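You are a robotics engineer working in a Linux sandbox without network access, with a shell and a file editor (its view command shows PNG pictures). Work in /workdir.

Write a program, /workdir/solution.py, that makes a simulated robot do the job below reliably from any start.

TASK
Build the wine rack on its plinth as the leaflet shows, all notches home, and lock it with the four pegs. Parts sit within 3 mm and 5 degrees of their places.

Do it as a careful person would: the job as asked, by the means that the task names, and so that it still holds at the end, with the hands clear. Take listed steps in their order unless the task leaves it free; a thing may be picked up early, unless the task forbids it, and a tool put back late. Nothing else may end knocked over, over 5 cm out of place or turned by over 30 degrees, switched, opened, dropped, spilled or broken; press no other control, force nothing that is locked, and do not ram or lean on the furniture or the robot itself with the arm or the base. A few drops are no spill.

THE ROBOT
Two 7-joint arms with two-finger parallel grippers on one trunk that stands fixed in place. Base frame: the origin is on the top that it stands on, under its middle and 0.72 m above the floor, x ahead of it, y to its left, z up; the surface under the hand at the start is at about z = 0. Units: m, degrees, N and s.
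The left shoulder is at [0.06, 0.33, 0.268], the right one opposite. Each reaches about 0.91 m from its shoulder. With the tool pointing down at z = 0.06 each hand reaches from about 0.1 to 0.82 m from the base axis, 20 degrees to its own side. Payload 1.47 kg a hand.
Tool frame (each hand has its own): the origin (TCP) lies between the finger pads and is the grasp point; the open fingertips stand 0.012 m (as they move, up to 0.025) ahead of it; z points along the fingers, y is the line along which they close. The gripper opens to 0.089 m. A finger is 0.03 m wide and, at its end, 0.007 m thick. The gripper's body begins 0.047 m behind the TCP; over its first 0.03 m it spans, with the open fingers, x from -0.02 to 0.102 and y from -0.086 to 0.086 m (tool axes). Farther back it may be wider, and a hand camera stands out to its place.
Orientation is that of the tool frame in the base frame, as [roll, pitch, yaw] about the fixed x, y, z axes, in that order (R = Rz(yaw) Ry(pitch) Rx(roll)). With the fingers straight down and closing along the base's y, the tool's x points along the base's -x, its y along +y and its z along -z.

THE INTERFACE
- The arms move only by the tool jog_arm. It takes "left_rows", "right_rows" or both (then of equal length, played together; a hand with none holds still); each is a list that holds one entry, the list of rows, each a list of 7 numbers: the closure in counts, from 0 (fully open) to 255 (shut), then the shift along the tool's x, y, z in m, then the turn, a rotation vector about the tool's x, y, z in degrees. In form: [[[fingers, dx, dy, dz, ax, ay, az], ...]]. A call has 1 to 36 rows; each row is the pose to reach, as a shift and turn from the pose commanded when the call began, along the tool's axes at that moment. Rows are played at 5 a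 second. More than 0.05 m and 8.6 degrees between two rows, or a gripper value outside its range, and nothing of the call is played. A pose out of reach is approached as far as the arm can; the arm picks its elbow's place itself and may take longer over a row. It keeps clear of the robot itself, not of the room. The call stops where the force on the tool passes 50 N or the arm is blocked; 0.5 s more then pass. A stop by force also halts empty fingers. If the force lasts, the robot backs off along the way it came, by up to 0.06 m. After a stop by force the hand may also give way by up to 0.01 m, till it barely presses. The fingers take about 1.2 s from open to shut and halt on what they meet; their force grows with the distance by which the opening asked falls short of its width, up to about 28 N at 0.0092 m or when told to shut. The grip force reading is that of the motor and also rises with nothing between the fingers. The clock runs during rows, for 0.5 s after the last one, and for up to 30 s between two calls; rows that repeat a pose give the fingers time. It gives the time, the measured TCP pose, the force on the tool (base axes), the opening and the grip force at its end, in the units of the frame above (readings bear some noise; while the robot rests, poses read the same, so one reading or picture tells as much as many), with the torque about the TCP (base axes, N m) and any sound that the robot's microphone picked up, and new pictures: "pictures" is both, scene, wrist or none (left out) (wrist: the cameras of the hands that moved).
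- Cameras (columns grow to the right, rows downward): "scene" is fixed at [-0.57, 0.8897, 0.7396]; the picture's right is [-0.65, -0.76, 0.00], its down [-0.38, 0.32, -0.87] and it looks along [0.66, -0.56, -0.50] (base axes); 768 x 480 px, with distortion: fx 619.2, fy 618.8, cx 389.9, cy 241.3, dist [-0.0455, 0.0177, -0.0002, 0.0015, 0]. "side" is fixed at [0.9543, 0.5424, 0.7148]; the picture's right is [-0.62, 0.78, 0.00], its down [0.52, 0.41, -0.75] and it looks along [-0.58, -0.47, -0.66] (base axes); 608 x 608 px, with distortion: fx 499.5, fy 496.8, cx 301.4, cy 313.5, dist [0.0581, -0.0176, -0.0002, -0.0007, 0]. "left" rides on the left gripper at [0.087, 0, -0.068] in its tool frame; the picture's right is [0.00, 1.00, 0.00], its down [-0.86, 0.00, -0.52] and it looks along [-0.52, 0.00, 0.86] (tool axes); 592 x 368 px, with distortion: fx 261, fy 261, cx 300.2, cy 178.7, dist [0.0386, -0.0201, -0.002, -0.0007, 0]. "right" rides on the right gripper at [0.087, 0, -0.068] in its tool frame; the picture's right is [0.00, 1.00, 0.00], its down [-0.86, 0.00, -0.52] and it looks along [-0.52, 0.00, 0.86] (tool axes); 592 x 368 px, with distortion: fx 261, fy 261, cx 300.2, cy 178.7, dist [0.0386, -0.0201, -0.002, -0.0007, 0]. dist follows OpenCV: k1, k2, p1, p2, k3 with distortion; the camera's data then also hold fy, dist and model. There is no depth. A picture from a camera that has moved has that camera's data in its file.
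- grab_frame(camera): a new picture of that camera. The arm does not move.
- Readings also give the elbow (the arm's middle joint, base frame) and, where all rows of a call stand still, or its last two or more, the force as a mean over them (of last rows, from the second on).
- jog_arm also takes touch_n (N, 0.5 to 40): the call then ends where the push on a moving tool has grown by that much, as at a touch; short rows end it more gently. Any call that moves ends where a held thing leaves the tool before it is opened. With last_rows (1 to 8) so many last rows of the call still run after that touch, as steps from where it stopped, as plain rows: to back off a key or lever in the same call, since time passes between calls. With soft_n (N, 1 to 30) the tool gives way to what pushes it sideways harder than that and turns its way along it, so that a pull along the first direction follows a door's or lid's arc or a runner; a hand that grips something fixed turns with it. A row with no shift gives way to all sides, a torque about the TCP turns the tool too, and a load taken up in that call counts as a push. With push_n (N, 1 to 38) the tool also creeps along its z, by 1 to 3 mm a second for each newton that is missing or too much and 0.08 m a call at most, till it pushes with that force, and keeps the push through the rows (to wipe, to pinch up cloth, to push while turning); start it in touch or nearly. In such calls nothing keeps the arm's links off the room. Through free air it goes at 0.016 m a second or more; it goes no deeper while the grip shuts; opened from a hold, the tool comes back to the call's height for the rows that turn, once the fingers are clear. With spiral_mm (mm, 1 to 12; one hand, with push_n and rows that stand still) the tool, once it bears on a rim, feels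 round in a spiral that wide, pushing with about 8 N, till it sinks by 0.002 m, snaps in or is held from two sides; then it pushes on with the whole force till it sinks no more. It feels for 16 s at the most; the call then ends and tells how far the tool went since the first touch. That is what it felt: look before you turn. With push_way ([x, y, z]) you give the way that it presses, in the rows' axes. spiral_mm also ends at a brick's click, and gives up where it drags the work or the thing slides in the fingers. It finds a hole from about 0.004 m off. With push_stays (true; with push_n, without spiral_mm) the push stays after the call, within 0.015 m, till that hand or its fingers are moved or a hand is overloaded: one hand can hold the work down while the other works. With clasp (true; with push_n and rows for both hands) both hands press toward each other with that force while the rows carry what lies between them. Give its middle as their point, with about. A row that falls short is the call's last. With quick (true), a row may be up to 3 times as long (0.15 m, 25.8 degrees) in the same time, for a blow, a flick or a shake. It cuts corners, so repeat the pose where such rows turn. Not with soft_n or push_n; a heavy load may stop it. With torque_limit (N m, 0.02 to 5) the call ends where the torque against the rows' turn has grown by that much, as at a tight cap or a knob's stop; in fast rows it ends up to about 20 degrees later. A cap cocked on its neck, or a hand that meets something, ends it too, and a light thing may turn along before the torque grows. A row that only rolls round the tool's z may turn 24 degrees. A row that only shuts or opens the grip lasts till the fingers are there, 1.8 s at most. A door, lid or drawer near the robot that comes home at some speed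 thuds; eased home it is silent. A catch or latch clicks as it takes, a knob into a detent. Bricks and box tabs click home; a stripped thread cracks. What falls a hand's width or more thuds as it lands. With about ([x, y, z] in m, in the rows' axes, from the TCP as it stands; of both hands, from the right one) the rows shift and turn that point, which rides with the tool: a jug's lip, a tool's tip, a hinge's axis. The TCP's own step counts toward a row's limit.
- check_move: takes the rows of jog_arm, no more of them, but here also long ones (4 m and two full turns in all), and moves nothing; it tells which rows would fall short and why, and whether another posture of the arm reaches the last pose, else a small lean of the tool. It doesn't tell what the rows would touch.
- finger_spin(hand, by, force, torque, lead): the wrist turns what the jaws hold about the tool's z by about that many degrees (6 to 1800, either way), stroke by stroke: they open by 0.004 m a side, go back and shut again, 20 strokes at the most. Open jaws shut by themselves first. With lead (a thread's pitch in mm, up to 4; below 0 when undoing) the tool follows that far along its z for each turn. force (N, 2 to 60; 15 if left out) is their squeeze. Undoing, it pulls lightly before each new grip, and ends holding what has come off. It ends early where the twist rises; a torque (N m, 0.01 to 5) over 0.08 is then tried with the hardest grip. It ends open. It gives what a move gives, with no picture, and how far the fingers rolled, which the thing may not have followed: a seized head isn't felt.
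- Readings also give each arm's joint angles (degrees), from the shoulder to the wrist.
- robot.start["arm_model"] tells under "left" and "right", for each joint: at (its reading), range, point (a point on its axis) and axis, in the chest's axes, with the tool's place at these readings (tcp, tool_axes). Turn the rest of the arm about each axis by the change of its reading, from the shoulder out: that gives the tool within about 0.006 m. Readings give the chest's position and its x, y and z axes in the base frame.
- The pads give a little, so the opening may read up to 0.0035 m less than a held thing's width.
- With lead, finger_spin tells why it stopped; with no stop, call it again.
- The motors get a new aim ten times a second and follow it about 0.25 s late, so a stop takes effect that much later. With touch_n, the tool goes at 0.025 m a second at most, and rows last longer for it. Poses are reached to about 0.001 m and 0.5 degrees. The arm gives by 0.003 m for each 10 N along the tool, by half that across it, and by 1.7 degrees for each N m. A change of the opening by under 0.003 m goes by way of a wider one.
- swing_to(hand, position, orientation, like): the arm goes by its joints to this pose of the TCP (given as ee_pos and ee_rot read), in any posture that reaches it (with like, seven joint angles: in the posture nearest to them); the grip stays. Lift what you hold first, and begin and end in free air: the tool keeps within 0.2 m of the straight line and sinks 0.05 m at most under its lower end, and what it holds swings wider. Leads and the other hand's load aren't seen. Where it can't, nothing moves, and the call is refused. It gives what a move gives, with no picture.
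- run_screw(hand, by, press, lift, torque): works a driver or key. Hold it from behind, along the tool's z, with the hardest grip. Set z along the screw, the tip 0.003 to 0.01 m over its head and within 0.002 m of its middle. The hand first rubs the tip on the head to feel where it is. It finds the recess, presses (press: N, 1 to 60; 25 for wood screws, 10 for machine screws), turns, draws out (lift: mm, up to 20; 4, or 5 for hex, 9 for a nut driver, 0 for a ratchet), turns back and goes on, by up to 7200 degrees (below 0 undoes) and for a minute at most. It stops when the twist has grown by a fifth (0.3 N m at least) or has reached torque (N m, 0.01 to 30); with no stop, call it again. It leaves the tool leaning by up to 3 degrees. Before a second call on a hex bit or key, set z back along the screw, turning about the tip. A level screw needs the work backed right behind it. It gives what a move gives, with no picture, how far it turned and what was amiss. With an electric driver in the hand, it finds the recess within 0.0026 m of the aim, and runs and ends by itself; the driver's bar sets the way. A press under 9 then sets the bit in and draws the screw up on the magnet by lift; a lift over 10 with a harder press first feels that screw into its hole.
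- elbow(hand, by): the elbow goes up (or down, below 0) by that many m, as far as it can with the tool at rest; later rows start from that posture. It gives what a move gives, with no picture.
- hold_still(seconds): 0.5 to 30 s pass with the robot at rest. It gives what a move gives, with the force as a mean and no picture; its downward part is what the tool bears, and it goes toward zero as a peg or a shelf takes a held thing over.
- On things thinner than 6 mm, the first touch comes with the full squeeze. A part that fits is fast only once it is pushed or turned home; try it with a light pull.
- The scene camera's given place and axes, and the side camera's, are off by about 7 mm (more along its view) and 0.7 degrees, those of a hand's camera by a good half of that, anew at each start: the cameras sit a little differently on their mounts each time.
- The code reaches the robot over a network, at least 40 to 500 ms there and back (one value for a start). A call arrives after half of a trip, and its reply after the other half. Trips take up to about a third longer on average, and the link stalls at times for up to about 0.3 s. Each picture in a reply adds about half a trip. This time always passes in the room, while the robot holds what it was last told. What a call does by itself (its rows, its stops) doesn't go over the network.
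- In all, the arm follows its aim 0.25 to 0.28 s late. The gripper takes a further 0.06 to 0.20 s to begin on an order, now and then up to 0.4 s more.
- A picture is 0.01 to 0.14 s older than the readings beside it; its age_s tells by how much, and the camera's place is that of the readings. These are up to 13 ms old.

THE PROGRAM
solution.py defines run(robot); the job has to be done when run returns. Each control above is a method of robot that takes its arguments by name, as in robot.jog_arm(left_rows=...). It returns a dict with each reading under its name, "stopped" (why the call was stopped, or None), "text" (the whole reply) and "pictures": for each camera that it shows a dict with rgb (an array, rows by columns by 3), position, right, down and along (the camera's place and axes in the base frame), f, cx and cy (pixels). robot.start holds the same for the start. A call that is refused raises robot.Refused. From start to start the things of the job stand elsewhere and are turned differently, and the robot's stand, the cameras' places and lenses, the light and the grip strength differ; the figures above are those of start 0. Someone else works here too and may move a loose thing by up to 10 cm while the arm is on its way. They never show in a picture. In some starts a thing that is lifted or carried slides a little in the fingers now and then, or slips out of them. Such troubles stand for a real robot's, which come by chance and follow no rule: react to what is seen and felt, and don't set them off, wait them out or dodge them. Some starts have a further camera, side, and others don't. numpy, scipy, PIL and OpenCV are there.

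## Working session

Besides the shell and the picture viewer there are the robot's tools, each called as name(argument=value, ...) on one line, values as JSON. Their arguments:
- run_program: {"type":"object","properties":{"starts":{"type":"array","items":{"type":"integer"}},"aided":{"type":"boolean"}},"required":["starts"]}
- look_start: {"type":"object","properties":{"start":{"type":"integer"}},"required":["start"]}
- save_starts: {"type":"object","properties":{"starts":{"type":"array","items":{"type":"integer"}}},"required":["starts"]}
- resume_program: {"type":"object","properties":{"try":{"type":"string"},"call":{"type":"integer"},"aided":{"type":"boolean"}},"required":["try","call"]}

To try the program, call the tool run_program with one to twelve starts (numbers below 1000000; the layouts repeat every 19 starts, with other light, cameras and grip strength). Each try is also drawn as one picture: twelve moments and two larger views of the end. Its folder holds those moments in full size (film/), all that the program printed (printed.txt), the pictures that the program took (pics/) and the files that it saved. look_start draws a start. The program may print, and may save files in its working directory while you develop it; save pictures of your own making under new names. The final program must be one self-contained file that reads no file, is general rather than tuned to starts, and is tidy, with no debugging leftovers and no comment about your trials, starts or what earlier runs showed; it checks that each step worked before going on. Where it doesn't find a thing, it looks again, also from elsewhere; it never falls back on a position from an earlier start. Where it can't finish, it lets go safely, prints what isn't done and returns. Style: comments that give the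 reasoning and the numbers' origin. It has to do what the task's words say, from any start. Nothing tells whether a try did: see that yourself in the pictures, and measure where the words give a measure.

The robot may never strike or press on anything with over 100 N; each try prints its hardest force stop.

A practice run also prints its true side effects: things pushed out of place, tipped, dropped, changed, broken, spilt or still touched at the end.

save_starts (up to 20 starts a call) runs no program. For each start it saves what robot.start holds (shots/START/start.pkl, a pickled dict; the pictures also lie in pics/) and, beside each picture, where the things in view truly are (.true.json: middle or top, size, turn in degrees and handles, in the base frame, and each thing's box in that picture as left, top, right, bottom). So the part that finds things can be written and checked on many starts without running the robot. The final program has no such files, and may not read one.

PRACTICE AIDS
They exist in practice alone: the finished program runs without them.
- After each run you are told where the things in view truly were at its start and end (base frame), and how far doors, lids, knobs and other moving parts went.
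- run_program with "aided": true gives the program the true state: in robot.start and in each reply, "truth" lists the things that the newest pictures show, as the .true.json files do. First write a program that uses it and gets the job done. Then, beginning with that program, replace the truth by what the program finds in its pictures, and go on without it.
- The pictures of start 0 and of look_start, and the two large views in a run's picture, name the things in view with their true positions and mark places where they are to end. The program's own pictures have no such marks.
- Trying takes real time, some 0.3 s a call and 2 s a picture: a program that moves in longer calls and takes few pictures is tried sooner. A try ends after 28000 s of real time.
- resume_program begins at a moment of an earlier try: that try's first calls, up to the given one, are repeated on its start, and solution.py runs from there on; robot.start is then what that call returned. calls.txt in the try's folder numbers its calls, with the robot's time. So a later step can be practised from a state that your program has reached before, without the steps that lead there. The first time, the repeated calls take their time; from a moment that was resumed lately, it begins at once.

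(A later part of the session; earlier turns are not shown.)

```bash
cd /workdir && cat src/50_sight.py
```

```text
# ---------------------------------------------------------------- pictures

# Each material as a chain of (log R/G, log G/B, log G), from lit to shaded, less the same three for the table top.
# Taken against the table, they hold for any colour cast and exposure.
COLOURS = {
    "table": [(-0.04, -0.01, 0.4), (0, 0, 0), (0.01, 0.01, -0.45), (0.02, 0.05, -0.9), (0.03, 0.08, -1.4)],
    "yellow": [(-0.09, 0.14, 0.65), (-0.03, 0.22, 0.42), (0.07, 0.26, 0.2), (0.12, 0.30, -0.2), (0.15, 0.37, -0.5),
               (0.20, 0.45, -0.9), (0.26, 0.50, -1.4)],
    "red": [(0.30, 0.06, 0.05), (0.42, 0.16, -0.35), (0.52, 0.26, -0.9), (0.58, 0.34, -1.3), (0.67, 0.25, -1.9),
            (0.72, 0.12, -2.4)],
    "brown": [(0.09, -0.05, -0.55), (0.17, 0.02, -0.85), (0.25, 0.12, -1.2), (0.32, 0.22, -1.6), (0.30, 0.12, -2.3)],
    "grey": [(-0.22, -0.24, -0.3), (-0.20, -0.22, -0.8), (-0.15, -0.17, -1.3), (-0.06, -0.08, -2.0)],
    "white": [(-0.20, -0.22, 0.75), (-0.14, -0.14, 0.45), (-0.12, -0.10, 0.0)],
    "green": [(-0.46, -0.04, 0.1), (-0.50, 0.10, -0.6), (-0.45, 0.10, -1.3), (-0.19, 0.15, -0.9), (-0.19, 0.15, -0.4)],
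}
TONE_LOW, TONE_STEP, TONE_COUNT = np.array([-0.7, -0.45, -2.8]), np.array([0.025, 0.025, 0.15]), (64, 48, 26)


def colour_tables():
    """For each material, how likely each cell of the tone space is to show it."""
    spread = np.array([0.035, 0.04, 0.22])
    cells = (np.indices(TONE_COUNT).reshape(3, -1).T * TONE_STEP + TONE_LOW) / spread
    far = []
    for chain in COLOURS.values():
        chain, least = np.array(chain) / spread, np.inf
        for a, b in zip(chain, chain[1:]):
            along = np.clip((cells - a) @ (b - a) / ((b - a) @ (b - a)), 0, 1)
            least = np.minimum(least, np.linalg.norm(cells - a - along[:, None] * (b - a), axis=1))
        far.append(least)
    likely = np.exp(-1.5 * np.array(far))
    return dict(zip(COLOURS, (likely / (likely.sum(0) + math.exp(-9))).astype(np.float32)))


COLOUR_TABLES = colour_tables()
# Brightness and two differences of hue. These count double at an edge, since shadows make none.
OPPOSED = np.array([(1 / 3, 1 / 3, 1 / 3), (0.82, -0.82, 0), (0.47, 0.47, -0.94)], np.float32).T


def tones(rgb):
    r, g, b = np.moveaxis(np.log(rgb.astype(np.float32) + 6), -1, 0)  # 6 counts tame the grain in the dark
    return np.stack([r - g, g - b, g], -1)


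def sample(image, pixels):
    """The image's values at pixel positions of any array shape."""
    flat_pixels = pixels.reshape(-1, 2).astype(np.float32)
    padded = np.zeros((-(-len(flat_pixels) // 512) * 512 or 512, 2), np.float32)
    padded[:len(flat_pixels)] = flat_pixels
    values = cv2.remap(image, padded.reshape(-1, 512, 2), None, cv2.INTER_LINEAR)
    return values.reshape(len(padded), -1)[:len(flat_pixels)].reshape(pixels.shape[:-1] + image.shape[2:])


def box_corners(boxes):
    return np.stack([boxes[:, (0, 1, 2), pick] for pick in itertools.product((0, 1), repeat=3)], 1)


class Camera:
    """What is learnt about a hand's camera: its given place on the hand, how far it is off that, the table's tone."""

    def __init__(self):
        self.given, self.error, self.known, self.table = [], np.eye(4), False, None

    @property
    def mount(self):
        """The tool's reading is noisier than the camera's, so their relation is averaged over all pictures."""
        first = self.given[0]
        return first @ twist(np.mean([untwist(inverse(first) @ t) for t in self.given], 0))

    def learn_table(self, views):
        """The table's tone is the commonest one near that of pale wood under warm light."""
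        found = np.vstack([tones(view.smooth[:230:4, ::4] / 256).reshape(-1, 3) for view in views])
        found = found[found[:, 2] > 3.9]
        centre = np.array([0.23, 0.29])
        for window in (0.14, 0.11, 0.08, 0.06, 0.05, 0.04, 0.04):
            near = np.linalg.norm(found[:, :2] - centre, axis=1) < window
            if near.sum() > 50:
                centre = np.median(found[near, :2], axis=0)
                self.table = np.median(found[near], axis=0)
        if self.table is None:
            raise Trouble("no table top in the pictures")


class View:
    """A picture from a hand's camera, with how far it sees past the robot's own parts (`free`, in steps of DEPTH)."""

    DEPTH = 0.004

    def __init__(self, picture, camera, tool, gap, balls):
        self.camera = camera
        self.given = pose(picture["position"], np.array([picture[k] for k in ("right", "down", "along")]).T)
        camera.given.append(inverse(tool) @ self.given)
        self.tool = self.given @ inverse(camera.mount)
        self.focal = np.array([picture["f"], picture.get("fy", picture["f"])])
        self.centre, self.dist = np.array([picture["cx"], picture["cy"]]), picture.get("dist", [0] * 5)
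        self.smooth = cv2.GaussianBlur(picture["rgb"].astype(np.uint16) * 256, (0, 0), 0.7)
        self._cells = None
        self.free = np.full(self.smooth.shape[:2], 255, np.uint8)
        pixels, depth = self.project(balls[:, :3])
        for i in np.argsort(balls[:, 3] - depth):
            if depth[i] > balls[i, 3] and pixels[i, 0] > -1e4:  # toward the picture's edge a ball shows as an ellipse
                stretch = np.linalg.norm(balls[i, :3] - self.eye) / depth[i]
                radius = (balls[i, 3] + 0.004) * self.focal[0] / depth[i] * stretch ** 0.7
                front = np.clip((depth[i] - balls[i, 3] - 0.01) / self.DEPTH, 0, 254)
                cv2.circle(self.free, tuple(int(v) for v in pixels[i]), int(radius), int(front), -1)
        self.blot_boxes(self.free, self.tool, finger_boxes(gap), 0.0015 if camera.known else 0.006)
        self.free[:2] = self.free[-2:] = self.free[:, :2] = self.free[:, -2:] = 0

    @property
    def clear(self):
        return self.free // 255

    def shows(self, pixels, depth):
        """Whether the robot leaves the sight free at some pixels, up to a depth."""
        column, row = np.moveaxis(pixels + 0.5, -1, 0).astype(np.int32)
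        free = self.free.take(np.ravel_multi_index((row, column), self.free.shape, "clip"))
        return free > np.clip(depth / self.DEPTH, 0, 254)

    @property
    def pose(self):
        return self.given @ self.camera.error

    @property
    def eye(self):
        return self.pose[:3, 3]

    def project(self, points, where=None):
        """Pixels and depths of points (in the frame of `where`, if given); behind the camera, far off the picture."""
        local = apply(inverse(self.pose) if where is None else inverse(self.pose) @ where, points)
        depth = local[..., 2]
        x, y = local[..., 0] / np.maximum(depth, 1e-3), local[..., 1] / np.maximum(depth, 1e-3)
        k1, k2, p1, p2, k3 = self.dist
        r2 = np.minimum(x * x + y * y, 2.2)  # the lens model holds no farther than the picture's corners
        bend = 1 + r2 * (k1 + r2 * (k2 + r2 * k3))
        pixels = np.stack([x * bend + 2 * p1 * x * y + p2 * (r2 + 2 * x * x),
                           y * bend + p1 * (r2 + 2 * y * y) + 2 * p2 * x * y], -1) * self.focal + self.centre
        pixels[depth < 0.01] = -1e5
        return pixels, depth

    def blot_boxes(self, mask, where, boxes, margin, above=-np.inf):
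        """Clears the mask where boxes show, or only what of them is above a height."""
        corners = apply(where, box_corners(boxes + (-margin, margin)))
        pixels, depth = self.project(np.maximum(corners[corners[..., 2].max(1) > above], (-np.inf, -np.inf, above)))
        for corners, front in zip(pixels, depth > 0.01):
            if front.sum() > 2:
                cv2.fillConvexPoly(mask, cv2.convexHull(np.clip(corners[front], -5000, 5000).round().astype(np.int32)), 0)

    def mask_without(self, bodies, margin, above=-np.inf):
        mask = self.clear
        for body in bodies:
            self.blot_boxes(mask, body.pose, body.shape.boxes, margin, above)
        return mask

    def colour(self, name, pixels=None):
        """How likely the given pixels, or all, are to show a material."""
        if self._cells is None:
            cells = np.round((tones(self.smooth / 256) - self.camera.table - TONE_LOW) / TONE_STEP).astype(np.int32)
            self._cells = np.ravel_multi_index(np.moveaxis(cells, -1, 0), TONE_COUNT, mode="clip").astype(np.int32)
        if pixels is None:
            return COLOUR_TABLES[name].take(self._cells)
        column, row = np.moveaxis(pixels + 0.5, -1, 0).astype(np.int32)
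        return COLOUR_TABLES[name].take(self._cells.take(row * self._cells.shape[1] + column, mode="clip"))

    def lit(self, name):
        """The same, weighted toward the bright top faces, which alone lie at one height in all pictures."""
        top = {"yellow": 0.35, "red": -0.3, "brown": -0.7}.get(name)
        if top is None:
            return self.colour(name)
        green = self.smooth[..., 1].astype(np.float32) / 256 + 6
        return self.colour(name) * np.minimum(green / math.exp(self.camera.table[2] + top), 1.1)


# ---------------------------------------------------------------- fitting shapes to the edges in pictures

def meets(eye, points, boxes):
    """At what share of the way from an eye to each point (n, 3) each box (m, 3, 2) is met, as (m, n); 1 if it isn't.

    Eye and points may also be given once for each box."""
    enter, leave = 0.0, 1.0
    for axis in range(3):
        start = np.reshape(eye[..., axis], (-1, 1))
        scale = 1 / (points[..., axis] - start + 1e-12)
        a, b = (boxes[:, axis, :1] - start) * scale, (boxes[:, axis, 1:] - start) * scale
        enter, leave = np.maximum(enter, np.minimum(a, b)), np.minimum(leave, np.maximum(a, b))
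    return np.where(enter < leave, enter, 1)


def expected(view, bodies, colour):
    """What a view would show of some bodies: how high the surface is at each pixel, and whether it has a colour."""
    size = view.free.shape[::-1]
    pixels = np.indices(np.array(size[::-1]) // 2).reshape(2, -1).T[:, None, ::-1] * 2 + 0.5  # half size will do
    lens = np.vstack([np.c_[np.diag(view.focal), view.centre], Z])
    rays = cv2.undistortPoints(pixels, lens, np.array(view.dist, float))[:, 0]
    ends = apply(view.pose, 2 * np.c_[rays, np.ones(len(rays))])
    share, coloured = np.ones(len(ends)), np.zeros(len(ends))
    for body in bodies:
        line = apply(inverse(body.pose), np.vstack([view.eye, ends]))
        near = np.flatnonzero(meets(line[0], line[1:], body.shape.bounds[None])[0] < share)
        met = meets(line[0], line[1:][near], body.shape.boxes).min(0)
        coloured[near[met < share[near]]] = body.shape.colour == colour
        share[near] = np.minimum(share[near], met)
    height = view.eye[2] + share * (ends[:, 2] - view.eye[2])
    return [cv2.resize(image.reshape(size[1] // 2, -1).astype(np.float32), size) for image in (height, coloured)]


def in_sight(view, body, points, bodies):
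    """Which points on a body the view shows: inside its mask and behind nothing."""
    seen = view.shows(*view.project(points, body.pose))
    if seen.any():
        blockers = [body] + [b for b in bodies if b is not body]
        poses = np.array([b.pose for b in blockers])
        ends = apply(body.pose, points[seen])
        line = np.vstack([view.eye, ends + 0.002 * unit(view.eye - ends)])  # stops short of the body's own skin
        local = (line - poses[:, None, :3, 3]) @ poses[:, :3, :3]
        near = meets(local[:, 0], local[:, 1:], np.array([b.shape.bounds for b in blockers])) < 1
        hidden = np.zeros(len(ends), bool)
        for i in np.flatnonzero(near.any(1)):
            boxes = blockers[i].shape.boxes + np.array([0.0004, -0.0004]) * (i == 0)
            hidden[near[i]] |= meets(local[i, 0], local[i, 1:][near[i]], boxes).min(0) < 1
        seen[seen] = ~hidden
    return seen


class Outline:
    """The edges of one body that one view should show, and what the picture shows across them."""

    def __init__(self, view, body, bodies, leader=None):
        self.view, self.body, self.leader = view, body, leader or body
        eye = apply(inverse(body.pose), view.eye)
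        marks = body.shape.marks_from(eye)
        facing = (unit(eye - marks[:, :3])[:, None] * marks[:, 6:].reshape(-1, 2, 3)).sum(2)
        keep = ~((facing > 0) & (facing < 0.12)).any(1)  # the two edges of a face seen that flat blur into one
        keep[keep] = in_sight(view, body, marks[keep, :3], bodies)
        self.marks, facing = marks[keep], facing[keep]
        self.crease = (facing > 0).all(1)
        normals = self.marks[:, 6:].reshape(-1, 2, 3)
        rise = normals @ body.pose[2, :3]
        # The face that counts is the one in sight, or of two the upper one, which is the brighter.
        first = np.where(self.crease, rise[:, 0] >= rise[:, 1], facing[:, 0] > 0)[:, None]
        face, rest = np.where(first, normals[:, 0], normals[:, 1]), np.where(first, normals[:, 1], normals[:, 0])
        self.off_face = unit(rest - face * (rest * face).sum(1, keepdims=True))
        self.shaded = self.crease & (abs(rise[:, 0] - rise[:, 1]) > 0.6)

    def measure(self, reach):
        """Looks `reach` pixels to both sides of each mark and keeps the three best edges there."""
        view, where, points = self.view, self.body.pose, self.marks[:, :3]
        triples = np.array([points, points + 1e-4 * self.marks[:, 3:6], points + 1e-4 * self.off_face])
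        (pixels, ahead, outside), depth = view.project(triples, where)
        normal = unit((ahead - pixels)[:, ::-1] * (1, -1))
        normal *= np.where(((outside - pixels) * normal).sum(1) < 0, -1, 1)[:, None]
        steps = np.arange(-2 * reach - 4, 2 * reach + 5) / 2
        across = pixels[:, None] + steps[:, None] * normal[:, None]
        rgb = sample(view.smooth, across).astype(np.float32)
        slope = (rgb[:, 4:-2] - rgb[:, 2:-4]) / (rgb[..., 1].mean(1)[:, None, None] + 20 * 256) @ OPPOSED
        strength = np.sqrt(np.einsum("nsc,nsc->ns", slope, slope))
        left, middle, right = strength[:, :-2], strength[:, 1:-1], strength[:, 2:]
        offsets = steps[4:-4] + 0.25 * np.clip((right - left) / np.maximum(2 * middle - left - right, 1e-6), -1, 1)
        own, clear = view.colour(self.body.shape.colour, across), view.shows(across, depth[0, :, None])
        inner, outer = own[:, :-8], own[:, 8:]
        fitting = np.where(self.crease[:, None], np.minimum(inner, outer), inner * (1 - 0.5 * outer))
        weights = (middle >= left) & (middle > right) & clear[:, :-8] & clear[:, 8:]
        weights = weights * middle ** 2 / (middle ** 2 + 0.06 ** 2) * (0.15 + 0.85 * fitting)
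        weights *= np.where(self.shaded[:, None] & (slope[:, 1:-1, 0] > 0), 0.2, 1)
        best = np.argsort(-weights, axis=1)[:, :3]
        self.offsets, self.weights = np.take_along_axis(offsets, best, 1), np.take_along_axis(weights, best, 1)
        # How each mark moves along its normal with a twist of the body that leads it, and with one of the camera.
        relation, points = inverse(view.pose) @ self.leader.pose, apply(inverse(self.leader.pose) @ where, points)
        local = apply(relation, points)
        pull = np.c_[normal, -(normal * local[:, :2]).sum(1) / local[:, 2]] * view.focal[0] / local[:, 2:]
        on_body = pull @ relation[:3, :3]
        self.rows = np.c_[on_body, np.cross(points, on_body), -pull, -np.cross(local, pull)]

    def wanted(self, motion, blur):
        """How far each mark should move after a motion of body and camera, and how sure that is."""
        share = self.weights * np.exp(-0.5 * ((self.offsets - (self.rows @ motion)[:, None]) / blur) ** 2)
        total = share.sum(1)
        return (share * self.offsets).sum(1) / (total + 1e-9), total / (total + 0.15)


def play(along, across, up, roll, pitch, yaw):
    """How far a pose may be off, in mm and degrees about its own axes, as weights for a fit."""
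    return np.diag(1 / np.r_[np.array([along, across, up]) / 1000, np.radians([roll, pitch, yaw])] ** 2)


def about(weights, relation):
    """Weights that were meant in another frame, for a body that has the pose `relation` in that frame."""
    r = relation[:3, :3]
    change = np.block([[r, np.cross(np.eye(3), relation[:3, 3]) @ r], [0 * r, r]])
    return change.T @ weights @ change


# The share of a body's marks that found an edge, their number, and the share among those that fix its least sure axis.
Match = collections.namedtuple("Match", "share count weakest")


def fit(priors, views, bodies, reach=6, cameras=False):
    """Moves bodies, and with `cameras` the cameras' mounts too, till their edges lie on those in the views.

    `priors` gives each body a pose that it is drawn to and the weights of that pull. Marks take all edges within
    reach into account at first and then ever fewer. Returns a Match for each body."""
    free = list(priors) + list({view.camera: None for view in views})
    pulls = list(priors.values()) + [(np.eye(4), play(4, 4, 4, 0.4, 0.4, 0.4))] * (len(free) - len(priors))
    size = 6 * len(free) if cameras else 6 * len(priors)
    members = [(b, b) for b in priors] + [(b, b.base) for b in bodies if b.base in priors]
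    weights, outlines = block_diag(*[w for _, w in pulls]), []
    for stage, near in enumerate((reach, max(3, reach // 2), 3)):
        if stage < 2:
            outlines = [o for o in (Outline(v, b, bodies, leader) for b, leader in members for v in views) if len(o.marks) > 3]
        slots = [np.r_[np.arange(6) + 6 * free.index(o.leader), np.arange(6) + 6 * free.index(o.view.camera)] for o in outlines]
        for outline in outlines:
            outline.measure(near)
        now = [thing.pose if thing in priors else thing.error for thing in free]
        off = np.concatenate([untwist(inverse(t) @ home) for t, (home, _) in zip(now, pulls)])
        motion = np.zeros(6 * len(free))
        for blur in np.geomspace(0.6 * near if stage < 2 else 1.0, 0.8 if stage < 2 else 0.6, 7 if stage < 2 else 3):
            normal, target = weights.copy(), weights @ off
            for outline, slot in zip(outlines, slots):
                wanted, sure = outline.wanted(motion[slot], blur)
                weighted = outline.rows.T * sure / (1 + blur ** 2)
                normal[np.ix_(slot, slot)] += weighted @ outline.rows
                target[slot] += weighted @ wanted
            motion[:size] = np.linalg.solve(normal[:size, :size], target[:size])
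        for thing, step in zip(free, motion.reshape(-1, 6)):
            if thing in priors:
                thing.pose = thing.pose @ twist(step)
            else:
                thing.error = thing.error @ twist(step)
    found = {body: [np.zeros((0, 4))] for body in priors}
    for outline, slot in zip(outlines, slots):
        found[outline.leader].append(np.c_[outline.wanted(motion[slot], 0.7)[1], unit(outline.rows[:, :3]) ** 2])
    found = {body: np.vstack(marks) for body, marks in found.items()}
    return {body: Match(m[:, 0].sum() / max(len(m), 1), len(m), ((m[:, 0] @ m[:, 1:] + 0.5) / (m[:, 1:].sum(0) + 1)).min())
            for body, m in found.items()}
```

```bash
cd /workdir && cat src/55_find.py
```

```text
# ---------------------------------------------------------------- finding things from scratch

class Map:
    """Level slices through a box of the room, on which the pictures are laid and averaged.

    What really lies at a slice's height falls on the same place in all pictures; all else is smeared."""

    UNSEEN = 0.3

    def __init__(self, frame, half, cell):
        self.cell, self.shape = cell, tuple(8 * math.ceil(h / cell / 4) for h in half[::-1])
        self.frame = frame @ shift(*((1 - np.array(self.shape[::-1])) * cell / 2))
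        rows, columns = np.indices(np.array(self.shape) // 8 + 2) * 8 - 4.5
        self.coarse = np.stack([columns * cell, rows * cell, 0 * rows], -1)

    def slice(self, views, images, masks, z, unseen=UNSEEN):
        total, count = np.full(self.shape, 0.3 * unseen, np.float32), np.full(self.shape, 0.3, np.float32)
        for view, image, mask in zip(views, images, masks):
            pixels = view.project(self.coarse + z * Z, self.frame)[0].astype(np.float32)
            pixels = np.ascontiguousarray(cv2.resize(pixels, None, fx=8, fy=8)[8:-8, 8:-8])
            seen = cv2.remap(mask, pixels, None, cv2.INTER_NEAREST)
            total += seen * cv2.remap(image, pixels, None, cv2.INTER_LINEAR)
            count += seen
        return total / count

    def place(self, row, column, yaw=0.0):
        return self.frame @ flat(column * self.cell, row * self.cell, 0, yaw)


def rim_probes(shape, cell):
    """Pairs of points just inside and outside a thing's rim as seen from above, at the height of its top there."""
    if shape is LEAFLET:  # its rim is that of the slanted board
        rim = [(s * 0.2115, h, s, 0) for s in (-1, 1) for h in np.linspace(0.02, 0.285, 10)]
        rim += [(x, 0.1525 + s * 0.1525, 0, s) for s in (-1, 1) for x in np.linspace(-0.19, 0.19, 12)]
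        points, outward = np.moveaxis(np.reshape(rim, (-1, 2, 2)) @ np.array([X, LEAFLET_UP]), 1, 0)
        return points - 0.012 * outward, points + 0.018 * outward
    lows, highs, low, high = shape.boxes[..., 0], shape.boxes[..., 1], shape.low[:2], shape.high[:2]
    inner, outer = [], []
    for axis, side in itertools.product((0, 1), (-1, 1)):
        length = (high - low)[1 - axis]
        for along in np.linspace(-1, 1, round(math.sqrt(length / 0.0004))) * (length / 2 - 1.6 * cell):
            point, out = (low + high) / 2, side * np.eye(2)[axis]
            point[1 - axis] += along
            point += out * ((high - low) / 2 - 1.6 * cell)
            under = ((lows[:, :2] <= point) & (point <= highs[:, :2])).all(1)
            if under.any():
                inner.append((*point, highs[under, 2].max()))
                outer.append((*(point + out * 3.8 * cell), highs[under, 2].max()))
    return np.array(inner), np.array(outer)


def upright_candidates(shape, views, frame, half, known, count):
    """The likeliest poses of an upright thing within a rectangle, best first, with their scores (1 would be perfect)."""
    cell = {LEAFLET: 0.006, PLINTH: 0.005, **{holder: 0.004 for holder in HOLDERS}}.get(shape, 0.0025)
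    inner, outer = rim_probes(shape, cell)
    middle = shape.middle * (1, 1, 0)
    probes = np.vstack([inner, outer]) - middle
    span = np.linalg.norm(probes[:, :2], axis=1).max()
    area = Map(frame, np.array(half) + span + 2 * cell, cell)
    raised = 0.003 * (shape in LAYERS)  # a part stands on the table or 6 mm higher, in a holder
    heights, level = np.unique(np.round((probes[:, 2] + raised) / (3 * cell)) * 3 * cell, return_inverse=True)
    images, masks = [v.lit(shape.colour) for v in views], [v.mask_without(known, 0.001) for v in views]
    volume = np.array([area.slice(views, images, masks, z) for z in heights])
    likely = volume[np.unique(level[:len(inner)])].max(0) > (0.25 if shape in HOLDERS else 0.35)
    border = math.ceil(span / cell) + 1
    rows, columns = np.array(np.nonzero(likely[border:-border, border:-border])) + border
    starts, values = rows * area.shape[1] + columns, volume.ravel()
    best, best_yaw = np.zeros(len(rows)), np.zeros(len(rows))
    for yaw in np.arange(0, 360 if shape is LEAFLET else 180, math.degrees(2.4 * cell / span)):
        steps = np.round(apply(turn(Z, yaw), probes)[:, :2] / cell).astype(int)
        steps = (level * area.shape[0] + steps[:, 1]) * area.shape[1] + steps[:, 0]
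        hopeful = np.flatnonzero(values.take(starts[:, None] + steps[:len(inner):6]).mean(1) > 0.3)
        found = values.take(starts[hopeful, None] + steps)
        score = found[:, :len(inner)].mean(1) - found[:, len(inner):].mean(1)
        better = hopeful[score > best[hopeful]]
        best[better], best_yaw[better] = score[score > best[hopeful]], yaw
    out = []
    while len(out) < count and len(best) and best.max() > 0.15:
        i = best.argmax()
        where = area.place(rows[i], columns[i], best_yaw[i])
        out.append((shift(z=raised) @ where @ shift(*-middle), best[i]))
        local = apply(turn(Z, -best_yaw[i]), np.c_[columns - columns[i], rows - rows[i], 0 * rows] * cell)
        best[(abs(local[:, :2]) < abs(probes[:, :2]).max(0)).all(1)] = 0
    return out


def tumbled_candidates(shape, views, frame, half, known, random):
    """The likeliest poses of a part that may stand, lean or lie anyhow, best first, with their scores.

    A point in space speaks for the part where the pictures show its colour and no known thing explains that, and
    against it where one shows another colour. Random poses are then jogged toward the points that speak for it."""
    area = Map(frame, half, 0.004)
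    images, floors = [], []
    for view in views:
        floor, explained = expected(view, known, shape.colour)
        likely, fresh = view.colour(shape.colour), 1 - cv2.dilate(explained, np.ones((5, 5)))
        images.append(fresh * np.minimum(2 * likely, 1) - 2 * np.maximum(1 - 4 * likely, 0))
        floors.append(np.where(view.clear, floor, np.inf))
    top = 0.12 + max(b.middle[2] for b in known if b.shape in LAYERS + (PLINTH,))
    volume = np.array([area.slice(views, images, [np.uint8(floor < z) for floor in floors], z, -0.2)
                       for z in np.arange(0, top, area.cell)])
    volume = np.pad(volume, 1, constant_values=-4)
    for body in known:  # nothing can be inside another thing
        relation = inverse(body.pose) @ area.frame @ shift(*[-area.cell] * 3)
        ends = apply(inverse(relation), box_corners(body.shape.bounds[None])[0])[:, ::-1] / area.cell
        block = tuple(map(slice, *np.clip([ends.min(0), ends.max(0) + 1], 0, volume.shape).astype(int)))
        if body.shape in KIT and body.shape is not LEAFLET:
            volume[block][body.shape.distance(apply(relation, np.mgrid[block].T[..., ::-1] * area.cell)).T < 0] = -4
    hot = np.argwhere(volume > 0.25)[:, ::-1] * area.cell
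    if len(hot) < 100:
        return []
    probes = random.uniform(shape.low, shape.high, (600, 3))
    probes = probes[shape.distance(probes) < 0][:250] - shape.middle

    def score(centres, turns):
        cells = (centres[:, None] + probes @ turns.transpose(0, 2, 1)) / area.cell + 0.5
        return volume.take(np.ravel_multi_index(cells.astype(int).T[::-1], volume.shape, "clip")).mean(0)

    a, b = hot[random.integers(len(hot), size=(2, 40000))]
    pairs = np.flatnonzero(abs(np.linalg.norm(b - a, axis=1) / shape.high[0] - 1.2) < 0.8)[:6000]
    along = unit(b - a)[pairs]
    across = unit(np.cross(along, random.normal(size=along.shape)))
    centres, turns = (a + b)[pairs] / 2, np.stack([along, across, np.cross(along, across)], -1)
    scores = score(centres, turns)
    for number in range(90):  # ever fewer poses take ever smaller steps, in the ways that the shape leaves unsure
        keep = np.argsort(-scores)[:max(300, int(2000 * 0.94 ** number))]
        centres, turns, scores = centres[keep], turns[keep], scores[keep]
        steps = random.normal(size=(len(keep), 6)) * (random.random((len(keep), 6)) < 0.4) * 0.98 ** number
        steps *= np.r_[0.02, 0.005, 0.008, 0.012 / shape.high[2], 0.02 / shape.high[0], 0.008 / shape.high[0]]
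        trial = centres + np.einsum("nij,nj->ni", turns, steps[:, :3]), turns @ Rotation.from_rotvec(steps[:, 3:]).as_matrix()
        found = score(*trial)
        better = found > scores
        centres[better], turns[better], scores[better] = trial[0][better], trial[1][better], found[better]
    out, taken = [], np.empty((0, len(probes), 3))
    for i in np.argsort(-scores):
        where = area.frame @ pose(centres[i] - area.cell, turns[i])
        if len(out) < 40 and (np.linalg.norm(taken - apply(where, probes), axis=2).mean(1) > 0.005).all():
            taken = np.vstack([taken, apply_all([where, where @ turn(Z, 180)], probes)])  # both ends are alike
            out.append((where @ shift(*-shape.middle), scores[i]))
    return out


def find_bench(views):
    """The rectangle that holds the most table top and the least green or floor, turned so that green lies where
    the partition and the wall are."""
    area = Map(shift(0.45, 0, 0), (1.4, 1.4), 0.01)
    masks = [v.clear for v in views]
    green = area.slice(views, [v.colour("green") for v in views], masks, 0, 0)
    top = area.slice(views, [sum(v.colour(c) for c in ("table", "yellow", "red")) for v in views], masks, 0, 0)
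    size, best = area.shape[0], (0, None)
    for yaw in range(0, 180, 2):
        turned = cv2.getRotationMatrix2D(((size - 1) / 2,) * 2, yaw, 1)
        sums = cv2.blur(cv2.warpAffine(top - 3 * green, turned, (size, size)), (131, 79))  # half the floor is pale
        _, score, _, at = cv2.minMaxLoc(sums)
        if score > best[0]:
            column, row = cv2.invertAffineTransform(turned) @ (*at, 1)
            best = score, area.place(row, column, yaw)
    if best[0] < 0.25:
        return None
    beyond = np.array([(x, 0.44, 0) for x in np.linspace(-0.6, 0.6, 25)] + [(0.72, y, 0) for y in np.linspace(-0.35, 0.35, 15)])
    return max((best[1], best[1] @ turn(Z, 180)),
               key=lambda t: sample(green, apply(inverse(area.frame) @ t, beyond)[:, :2] / area.cell).mean())


def peg_candidates(views, frame, half, known):
    """Pegs may lie, lean or stand, so a head is sought first, as a yellow ball, and then the shaft's way from it."""
    area = Map(frame, np.array(half) + 0.02, 0.0025)
    images, heights = [v.colour("yellow") for v in views], np.arange(0.009, 0.056, 0.007)
    # A yellow thing, or the leaflet's drawing of one, misleads from any height; others hide only what is lower.
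    alike = [b for b in known if b.shape.colour == "yellow" or b.shape is LEAFLET]
    masks = [v.mask_without(alike, 0.002) & [v.mask_without(known, 0, z + 0.002) for z in heights] for v in views]
    radius = np.hypot(*np.mgrid[-7:8, -7:8]) * area.cell
    disc, ring = radius < 0.0075, (radius > 0.0125) & (radius < 0.0175)
    kernel = (disc / disc.sum() - ring / ring.sum()).astype(np.float32)
    heads = np.array([cv2.filter2D(area.slice(views, images, level, z, 0.1), -1, kernel)
                      for z, level in zip(heights, zip(*masks))])
    score = heads.max(0)
    peaks = np.argwhere((score > 0.25) & (score == cv2.dilate(score, np.ones((9, 9)))))
    ways = np.array([(math.cos(a) * math.cos(b), math.sin(a) * math.cos(b), math.sin(b))
                     for b in np.radians(np.arange(-88, 30, 8)) for a in np.arange(0, 6.28, 0.12 / math.cos(b))])
    out = []
    for row, column in sorted(peaks, key=lambda at: -score[tuple(at)])[:16]:
        head = apply(area.place(row, column), heights[heads[:, row, column].argmax()] * Z)
        if any(body.distance(head[None])[0] < 0.002 for body in known):
            continue
        shafts = head + ways[:, None] * np.linspace(0.014, 0.042, 8)[:, None]
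        total, count, level = 0.0, 0.6, abs(shafts[..., 2:] - heights).argmin(-1)
        for view, image, mask in zip(views, images, masks):
            pixels, (middle, depth) = view.project(shafts)[0], view.project(head[None])
            seen = mask.take(np.ravel_multi_index((level, *np.moveaxis(pixels + 0.5, -1, 0)[::-1].astype(int)), mask.shape, "clip"))
            seen = seen * (np.linalg.norm(pixels - middle, axis=-1) > 0.011 * view.focal[0] / depth)
            total, count = total + seen * sample(image, pixels), count + seen
        merit = (total / count).mean(1) - 20 * np.maximum(-0.002 - shafts[:, -1, 2], 0)  # no tip under the table
        for body in known:
            if body.distance(head[None])[0] < 0.045:
                inside = body.distance(shafts).min(1) < -0.003
                standing = (ways[:, 2] < -0.99) * (body.shape is BLOCK)  # in a hole of the block, with its shaft unseen
                merit = np.where(inside, 0.6 * standing, merit)
        way = ways[merit.argmax()]
        across = unit(np.cross(Z, way))
        where = pose(head + 0.0065 * way, np.c_[across, np.cross(-way, across), -way])
        out.append((where, min(merit.max(), score[row, column])))
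    return sorted(out, key=lambda item: -item[1])
```

```bash
cd /workdir && cat src/60_watch.py
```

```text
# ---------------------------------------------------------------- looking about

FLAT = play(15, 15, 0.2, 0.1, 0.1, 5)  # a thing that lies flat on the table
PROPPED = play(10, 10, 3, 1.5, 2.5, 4)  # a part, which may rest on a holder with one end
ROLLED = play(5, 5, 5, 15, 15, 1)  # a peg
ANYHOW = play(8, 8, 8, 8, 4, 4)  # a part that has fallen
KIT = {LEAFLET: 1, PLINTH: 1, PANEL: 4, RAIL: 6, RUNNER: 2, BAR: 2, BLOCK: 1, **dict.fromkeys(HOLDERS, 1), PEG: 4}


def freedom(shape):
    return ROLLED if shape is PEG else PROPPED if shape in LAYERS else FLAT


def resting(body):
    """Weights for seeing once more a thing whose height and lean are known."""
    return about(play(10, 10, 0.5, 0.5, 0.5, 5), pose(rotation=body.pose[:3, :3]))


def out_of_bounds(*boxes):
    """A body that no picture shows, to keep the arms off places where unknown things may be."""
    return Body(Shape("unseen", None, [], boxes), np.eye(4))


class Watcher(Mover):
    """Takes pictures with the hands' cameras and keeps the list of bodies true to them."""

    def __init__(self, robot):
        super().__init__(robot)
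        self.cameras = {h: Camera() for h in HANDS}
        self.views = []  # those taken since a thing was last moved
        self.bench = None

    def all(self, shape):
        return [body for body in self.bodies if body.shape is shape]

    @property
    def plinth(self):
        return self.all(PLINTH)[0]

    def look(self, hand):
        picture = self.robot.grab_frame(camera=hand)["pictures"][hand]
        behind_wrist = (self.arm_balls[hand][1] < 4).sum()
        centres, radii, _ = self.balls(other(hand), self.joints(other(hand)))
        balls = np.vstack([self.fixed[hand], np.c_[centres[0], radii], self.balls_now(hand)[:behind_wrist]])
        view = View(picture, self.cameras[hand], self.tool(hand), self.gap(hand), balls)
        self.views.append(view)
        for holder, load in self.held.items():
            if load:
                load[0].pose = (view.tool if holder == hand else self.tool(holder)) @ load[1]
        return view

    def visible(self):
        return [body for body in self.bodies if body.shape in KIT]

    def best_fit(self, body, starts, views, weights, reach):
        """Fits a body from several poses, till one fit is plainly right, and leaves it at the best."""
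        best = None
        for start in starts:
            body.pose = start
            match = fit({body: (start, weights)}, views, self.visible(), reach)[body]
            merit = match.share + 0.3 * match.weakest - 8 / (match.count + 1)  # a few marks find edges anywhere
            if best is None or merit > best[0]:
                best = merit, match, body.pose
            if match.share > 0.66 and match.weakest > 0.55 and match.count > 50:
                break
        _, match, body.pose = best
        return match

    def measure(self, body, views, weights, reach=6, guesses=()):
        """Fits a body to fresh views, from where it should be and from any other guesses at its pose.

        If they don't show it near one of these, it is left as it was."""
        before = body.pose
        match = self.best_fit(body, [before, *guesses], views, weights, reach)
        self.note("  measure", body.shape.name, *match, inverse(before) @ body.pose)
        seen = match.share > 0.42 and match.weakest > 0.25 and match.count >= 15  # a good fit has 0.6 and 0.45
        if not seen:
            body.pose = before
        return seen

    def viewpoints(self, hand, points, sights, skip):
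        """Postures with a free sight on some points, whose middle then lies 10 degrees over the picture's, clear of
        the fingers. A sight is the heading and the tilt of the view, a turn of the picture, and a distance."""
        mount, middle = self.cameras[hand].mount, np.mean(points, 0)
        lean = math.degrees(math.asin(-mount[0, 2])) - 10
        for heading, tilt, roll, distance in sights:
            slant = turn(Z, heading) @ turn(Y, -tilt) @ turn(Z, roll)
            tool = slant @ DOWN @ turn(Y, lean)
            eye = middle + distance * slant[:3, 2]
            tool[:3, 3] = eye - tool[:3, :3] @ mount[:3, 3]
            q = self.arms[hand].posture(tool)
            if q is None or abs(q[4]) > 100 or self.clearance(hand, q, load=self.held[hand])[0] < 0.025:
                continue
            lines = np.linspace(eye, points, 16)[:-2].reshape(-1, 3)
            gaps = [body.distance(lines).min() for body in self.bodies if body.shape.colour and body not in skip]
            if min(*gaps, between_balls(lines[None], np.zeros(len(lines)), self.fixed[hand])[0]) > 0.008:
                yield q, eye

    def look_at(self, point, distance, roll=0, tilts=(0, 20, 35, 50), hands=None, skip=(), headings=None):
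        """A view of a point from about that far, by the nearer hand if it can; None if there is no way."""
        for hand in hands or sorted(HANDS, key=lambda h: np.linalg.norm(point - self.arms[h].shoulder)):
            outward = math.degrees(math.atan2(*(point - self.arms[hand].shoulder)[1::-1]))
            bearings = np.subtract(headings, outward) if headings else (0, 50, -50, 100, -100)
            sights = [(outward + bearing, tilt, roll + more - bearing, distance) for tilt in tilts
                      for bearing in (bearings if tilt else (0,)) for more in (0, 40, -40, 80, -80, 180)]
            for q, eye in itertools.islice(self.viewpoints(hand, point[None], sights, skip), 3):
                with contextlib.suppress(Trouble):
                    self.go(hand, q, sight=np.c_[np.linspace(eye, point, 5)[:4], np.linspace(0.05, 0.4 * distance, 4)])
                    return self.look(hand)
        return None

    def stand_by(self, hand, points, normal, postures):
        """Has the other hand watch some points along a normal while this one goes through some postures.

        A hand's own camera looks along what it holds and can't tell a slide from a tilt; from the side, both show.
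        Returns whether there was a place to watch from."""
        watcher, heading = other(hand), math.degrees(math.atan2(normal[1], normal[0]))
        centres, radii, on_arm = self.balls(hand, postures, load=self.held[hand])
        swept = np.c_[centres.reshape(-1, 3), np.tile(radii, len(centres))]
        arm = np.c_[centres[0], radii][:on_arm]
        options = sorted(itertools.product((0, 22, -22, 40, -40, 55, -55), (62, 50, 74, 38), (0, 90, -90, 180), (0.27, 0.35, 0.46, 0.6)),
                         key=lambda o: (o[0] / 35) ** 2 + ((o[1] - 62) / 22) ** 2 + abs(o[2]) / 400 + o[3] / 0.1)
        sights = [(heading + side + o[0], *o[1:]) for o in options for side in (0, 180)]
        tries = 0
        for q, eye in self.viewpoints(watcher, points, sights, [self.held[hand][0]] + [b for b in self.bodies if b.base]):
            lines = np.linspace(eye, points, 12).reshape(1, -1, 3)
            if between_balls(*self.balls(watcher, q)[:2], swept)[0] > 0.04 and between_balls(lines, np.zeros(lines.shape[1]), arm)[0] > 0.01:
                with contextlib.suppress(Trouble):
                    self.go(watcher, q, yields=False)
                    return True
                tries += 1
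                if tries > 3:
                    break
        return False

    # ---- the first survey

    def find_room(self):
        """Finds the bench, and with it the wall. Till then the hands only rise and turn where they are."""
        for hand in HANDS:
            self.slide(hand, max(0.42 - self.tool(hand)[2, 3], 0.01) * Z, gap=OPEN, pace=0.04)
        for lean in (0, -25):  # the second round looks farther out
            for hand in HANDS:
                centre, arm = self.tool(hand)[:3, 3], self.arms[hand]
                postures = [arm.posture(flat(*centre, yaw) @ DOWN @ turn(Y, lean), self.joints(hand)) for yaw in (180, 90, -90, 0)]
                postures = sorted((q for q in postures if q is not None), key=lambda q: q[6] * -np.sign(self.joints(hand)[6]))
                for q in postures:
                    if self.clearance(hand, self.steps(self.joints(hand), q), idle=True).min() > 0.01:
                        self._swing(hand, self.joints(hand), q)
                        self.look(hand)
            for camera in self.cameras.values():
                camera.learn_table([view for view in self.views if view.camera is camera] or self.views)
            where = find_bench(self.views)
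            if where is not None:
                self.bench = Body(BENCH, where)
                fit({self.bench: (where, FLAT)}, self.views, [], 12)
                self.bodies.append(self.bench)
                return
        raise Trouble("the bench was not found")

    def scan(self, number):
        """Pictures of the whole bench from about 0.42 m; each round takes them from other places and sides."""
        step = (0, 0.08, -0.08)[number % 3]
        spots = [apply(self.bench.pose, (x + step, y * (-1) ** i + step / 2, 0))
                 for i, x in enumerate((-0.46, -0.16, 0.14, 0.44)) for y in (-0.19, 0.13)]
        for i, spot in enumerate(spots):
            self.look_at(spot, 0.44, (60, -60, 150)[(i + number) % (3 if number else 2)])

    def adopt(self, shape, views, frame, half):
        """Adds the things of a kind that are still missing, as far as the views show them within a rectangle."""
        known = [b for b in self.lying_about() if shape is PEG or b.shape not in HOLDERS]
        lost = [b for b in self.lost if b.shape is shape]
        if shape is PEG:
            found = peg_candidates(views, frame, half, known)
        elif shape in LAYERS and lost:
            found = self.find_tumbled(shape, views, frame, half)
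        else:
            found = upright_candidates(shape, views, frame, half, known, KIT[shape] + 2)
        if shape is HOLDERS[2] and self.all(PANEL):  # the panels hide most of their holder, so it is sought under them
            middle = np.mean([panel.middle for panel in self.all(PANEL)], 0)
            found.append((flat(*middle[:2], 0, yaw_of(self.all(PANEL)[0].pose) + 90), 0.3))
        # Real things score 0.45 or more and 0.6 of their marks find an edge; holders are dark and mostly covered.
        least_score, least_share = (0.2, 0.35) if shape in HOLDERS + (LEAFLET,) else (0.35, 0.58 if shape is PEG else 0.45)
        for where, score in sorted(found, key=lambda c: -c[1]):
            if len(self.all(shape)) >= KIT[shape] or score < least_score:
                break
            body = Body(shape, where)
            if self.overlaps(body):
                continue
            first = shape is PLINTH and not any(camera.known for camera in self.cameras.values())
            share, count, _ = fit({body: (where, freedom(shape))}, views, known, 5 if shape in LAYERS else 9, first)[body]
            self.note("found", body, score, share, count)
            if share > least_share and count >= 30 and not self.overlaps(body):
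                if lost:  # it stays the same body, with what is built on it and what is known of it
                    found_again = min(lost, key=lambda b: np.linalg.norm(b.middle - body.middle))
                    found_again.pose, body = body.pose, found_again
                    lost.remove(body)
                    self.lost.remove(body)
                self.bodies.append(body)

    def find_tumbled(self, shape, views, frame, half):
        """A list of the best pose for one more part of a kind and its score, if its edges bear that out."""
        found = tumbled_candidates(shape, views, frame, half, self.visible() + [self.bench], self.random)
        starts = [where for where, score in found if score > 0.1]
        if not starts:
            return []
        body = Body(shape, starts[0])
        match = self.best_fit(body, starts, views, ANYHOW, 9)
        self.note("tumbled", shape.name, len(starts), found[0][1], *match, body.pose)
        if shape is PANEL and body.pose[2, 2] < 0:  # it has no top or bottom
            body.pose = body.pose @ shift(z=shape.high[2]) @ turn(X, 180)
        return [(body.pose, match.share)] * int(match.share > 0.55 and match.weakest > 0.4)  # wrong ones get 0.5

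    def note(self, *what):
        pass

    def overlaps(self, body):
        """Whether the core of a body lies inside one that it could be mistaken for."""
        core = apply(body.pose, body.shape.balls[:, :3] if body.shape in LAYERS + (PEG,) else body.shape.boxes.mean(2))
        return any(b.distance(core).min() < (0 if b.shape is PEG else -0.002) for b in self.lying_about()
                   if b is not body and (b.shape.colour == "grey") == (body.shape.colour == "grey"))

    def lying_about(self):
        """The things on the bench that are in neither hand."""
        held = [load[0] for load in self.held.values() if load]
        return [b for b in self.visible() if b not in held and b.base not in self.lost]

    def settle(self, views):
        """Fits all things and both cameras' mounts together."""
        seen = [b for b in self.bodies if b.shape.colour]
        priors = {b: (flat(*b.pose[:2, 3], 0, yaw_of(b.pose)) if freedom(b.shape) is FLAT else b.pose, freedom(b.shape)) for b in seen}
        return fit(priors, views, seen, 5, cameras=True)

    def survey(self):
        """Finds every thing of the job. Till then the arms keep above the tallest there could be."""
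        unseen = out_of_bounds((0.215, 2, -2, 2, -1, 0.275), (-2, 2, -2, 2, -1, 0.12))
        self.bodies.append(unseen)
        self.find_room()
        for number in range(3):
            self.scan(number)
            for shape, count in KIT.items():
                if len(self.all(shape)) < count:
                    self.adopt(shape, self.views, self.bench.pose, (0.65, 0.39))
                    if shape in (PLINTH, BLOCK) and self.all(PLINTH):
                        self.settle(self.views)
            missing = [shape.name for shape, count in KIT.items() if len(self.all(shape)) < count and shape.colour != "grey"]
            if not missing:
                break
        if not self.all(LEAFLET) or not self.all(PLINTH):
            raise Trouble("not found: " + ", ".join(missing))
        self.bodies.remove(unseen)
        # The mounts' turn and shift can only be told apart with near pictures too, taken from opposite sides.
        for hand in HANDS:
            ends = [apply(self.plinth.pose, (s * 0.12, 0, PLINTH_TOP)) for s in (-1, 1)]
            end = min(ends, key=lambda point: np.linalg.norm(point - self.arms[hand].shoulder))
            for roll, tilts in ((80, (0, 20, 35, 50)), (-100, (0, 20, 35, 50)), (180, (35, 50))):
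                self.look_at(end, 0.21, roll, tilts, [hand])
        self.settle(self.views)
        for camera in self.cameras.values():
            camera.known = True

    # ---- things that are not where they were

    def review(self):
        """Fits the loose things to the latest views, and gives up as lost those that should show there and don't."""
        for body in self.lying_about():
            if body.base is None and body.shape in LAYERS + (PLINTH, PEG):
                before = body.pose
                share, count, weakest = fit({body: (before, resting(body))}, self.views, self.visible(), 4)[body]
                self.note("  review", body, share, count, weakest, inverse(before) @ body.pose)
                if count < 60:
                    body.pose = before
                elif share < 0.4 or weakest < 0.2:
                    body.pose = before
                    self.lose(body)

    def look_around(self, point):
        """Views of a place from above and from four sides, as far as the arms reach."""
        views = [self.look_at(point, 0.38, skip=self.visible())]
        for heading in (0, 90, 180, 270):
            views.append(self.look_at(point, 0.36, 0, (38, 25), skip=self.visible(), headings=[heading + a for a in (0, 25, -25)]))
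        return [view for view in views if view]

    def take_stock(self):
        """Finds what is lost in the latest views, and what else they show to have moved. Returns what was found."""
        found = []
        for number in range(6):
            missing = list(self.lost)
            for shape in {body.shape: None for body in missing}:
                self.adopt(shape, self.views, self.bench.pose, (0.65, 0.39))
            found += [body for body in missing if body not in self.lost]
            if number and self.lost == missing:
                break
            self.review()
        return found

    def search(self):
        """Looks for the lost things: around where they were last known, then all over the bench, and closely where
        they turn up. Meanwhile the arms keep above a standing panel's height."""
        for hand in HANDS:
            self.withdraw(hand)
            if not self.held[hand] and self.clearance(hand, self.joints(hand), OPEN, idle=True)[0] > 0.005:
                self.step(hand, gap=OPEN)  # out of the picture's middle
        unseen = out_of_bounds((-2, 2, -2, 2, -1, 0.11))
        self.bodies.append(unseen)
        self.views, found, visited, scans = [], [], [], 0
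        try:
            while len(visited) < 5:
                places = [body.middle * (1, 1, 0) + 0.03 * Z for body in self.lost + found]
                places = [place for place in places if all(np.linalg.norm(place - seen) > 0.14 for seen in visited)]
                if places:
                    visited.append(places[0])
                    self.look_around(places[0])
                elif self.lost and scans < 3:
                    self.scan(scans)
                    scans += 1
                else:
                    break
                found += self.take_stock()
        finally:
            self.bodies.remove(unseen)
        if self.lost:
            raise Trouble("not found again: " + ", ".join(body.shape.name for body in self.lost))
```

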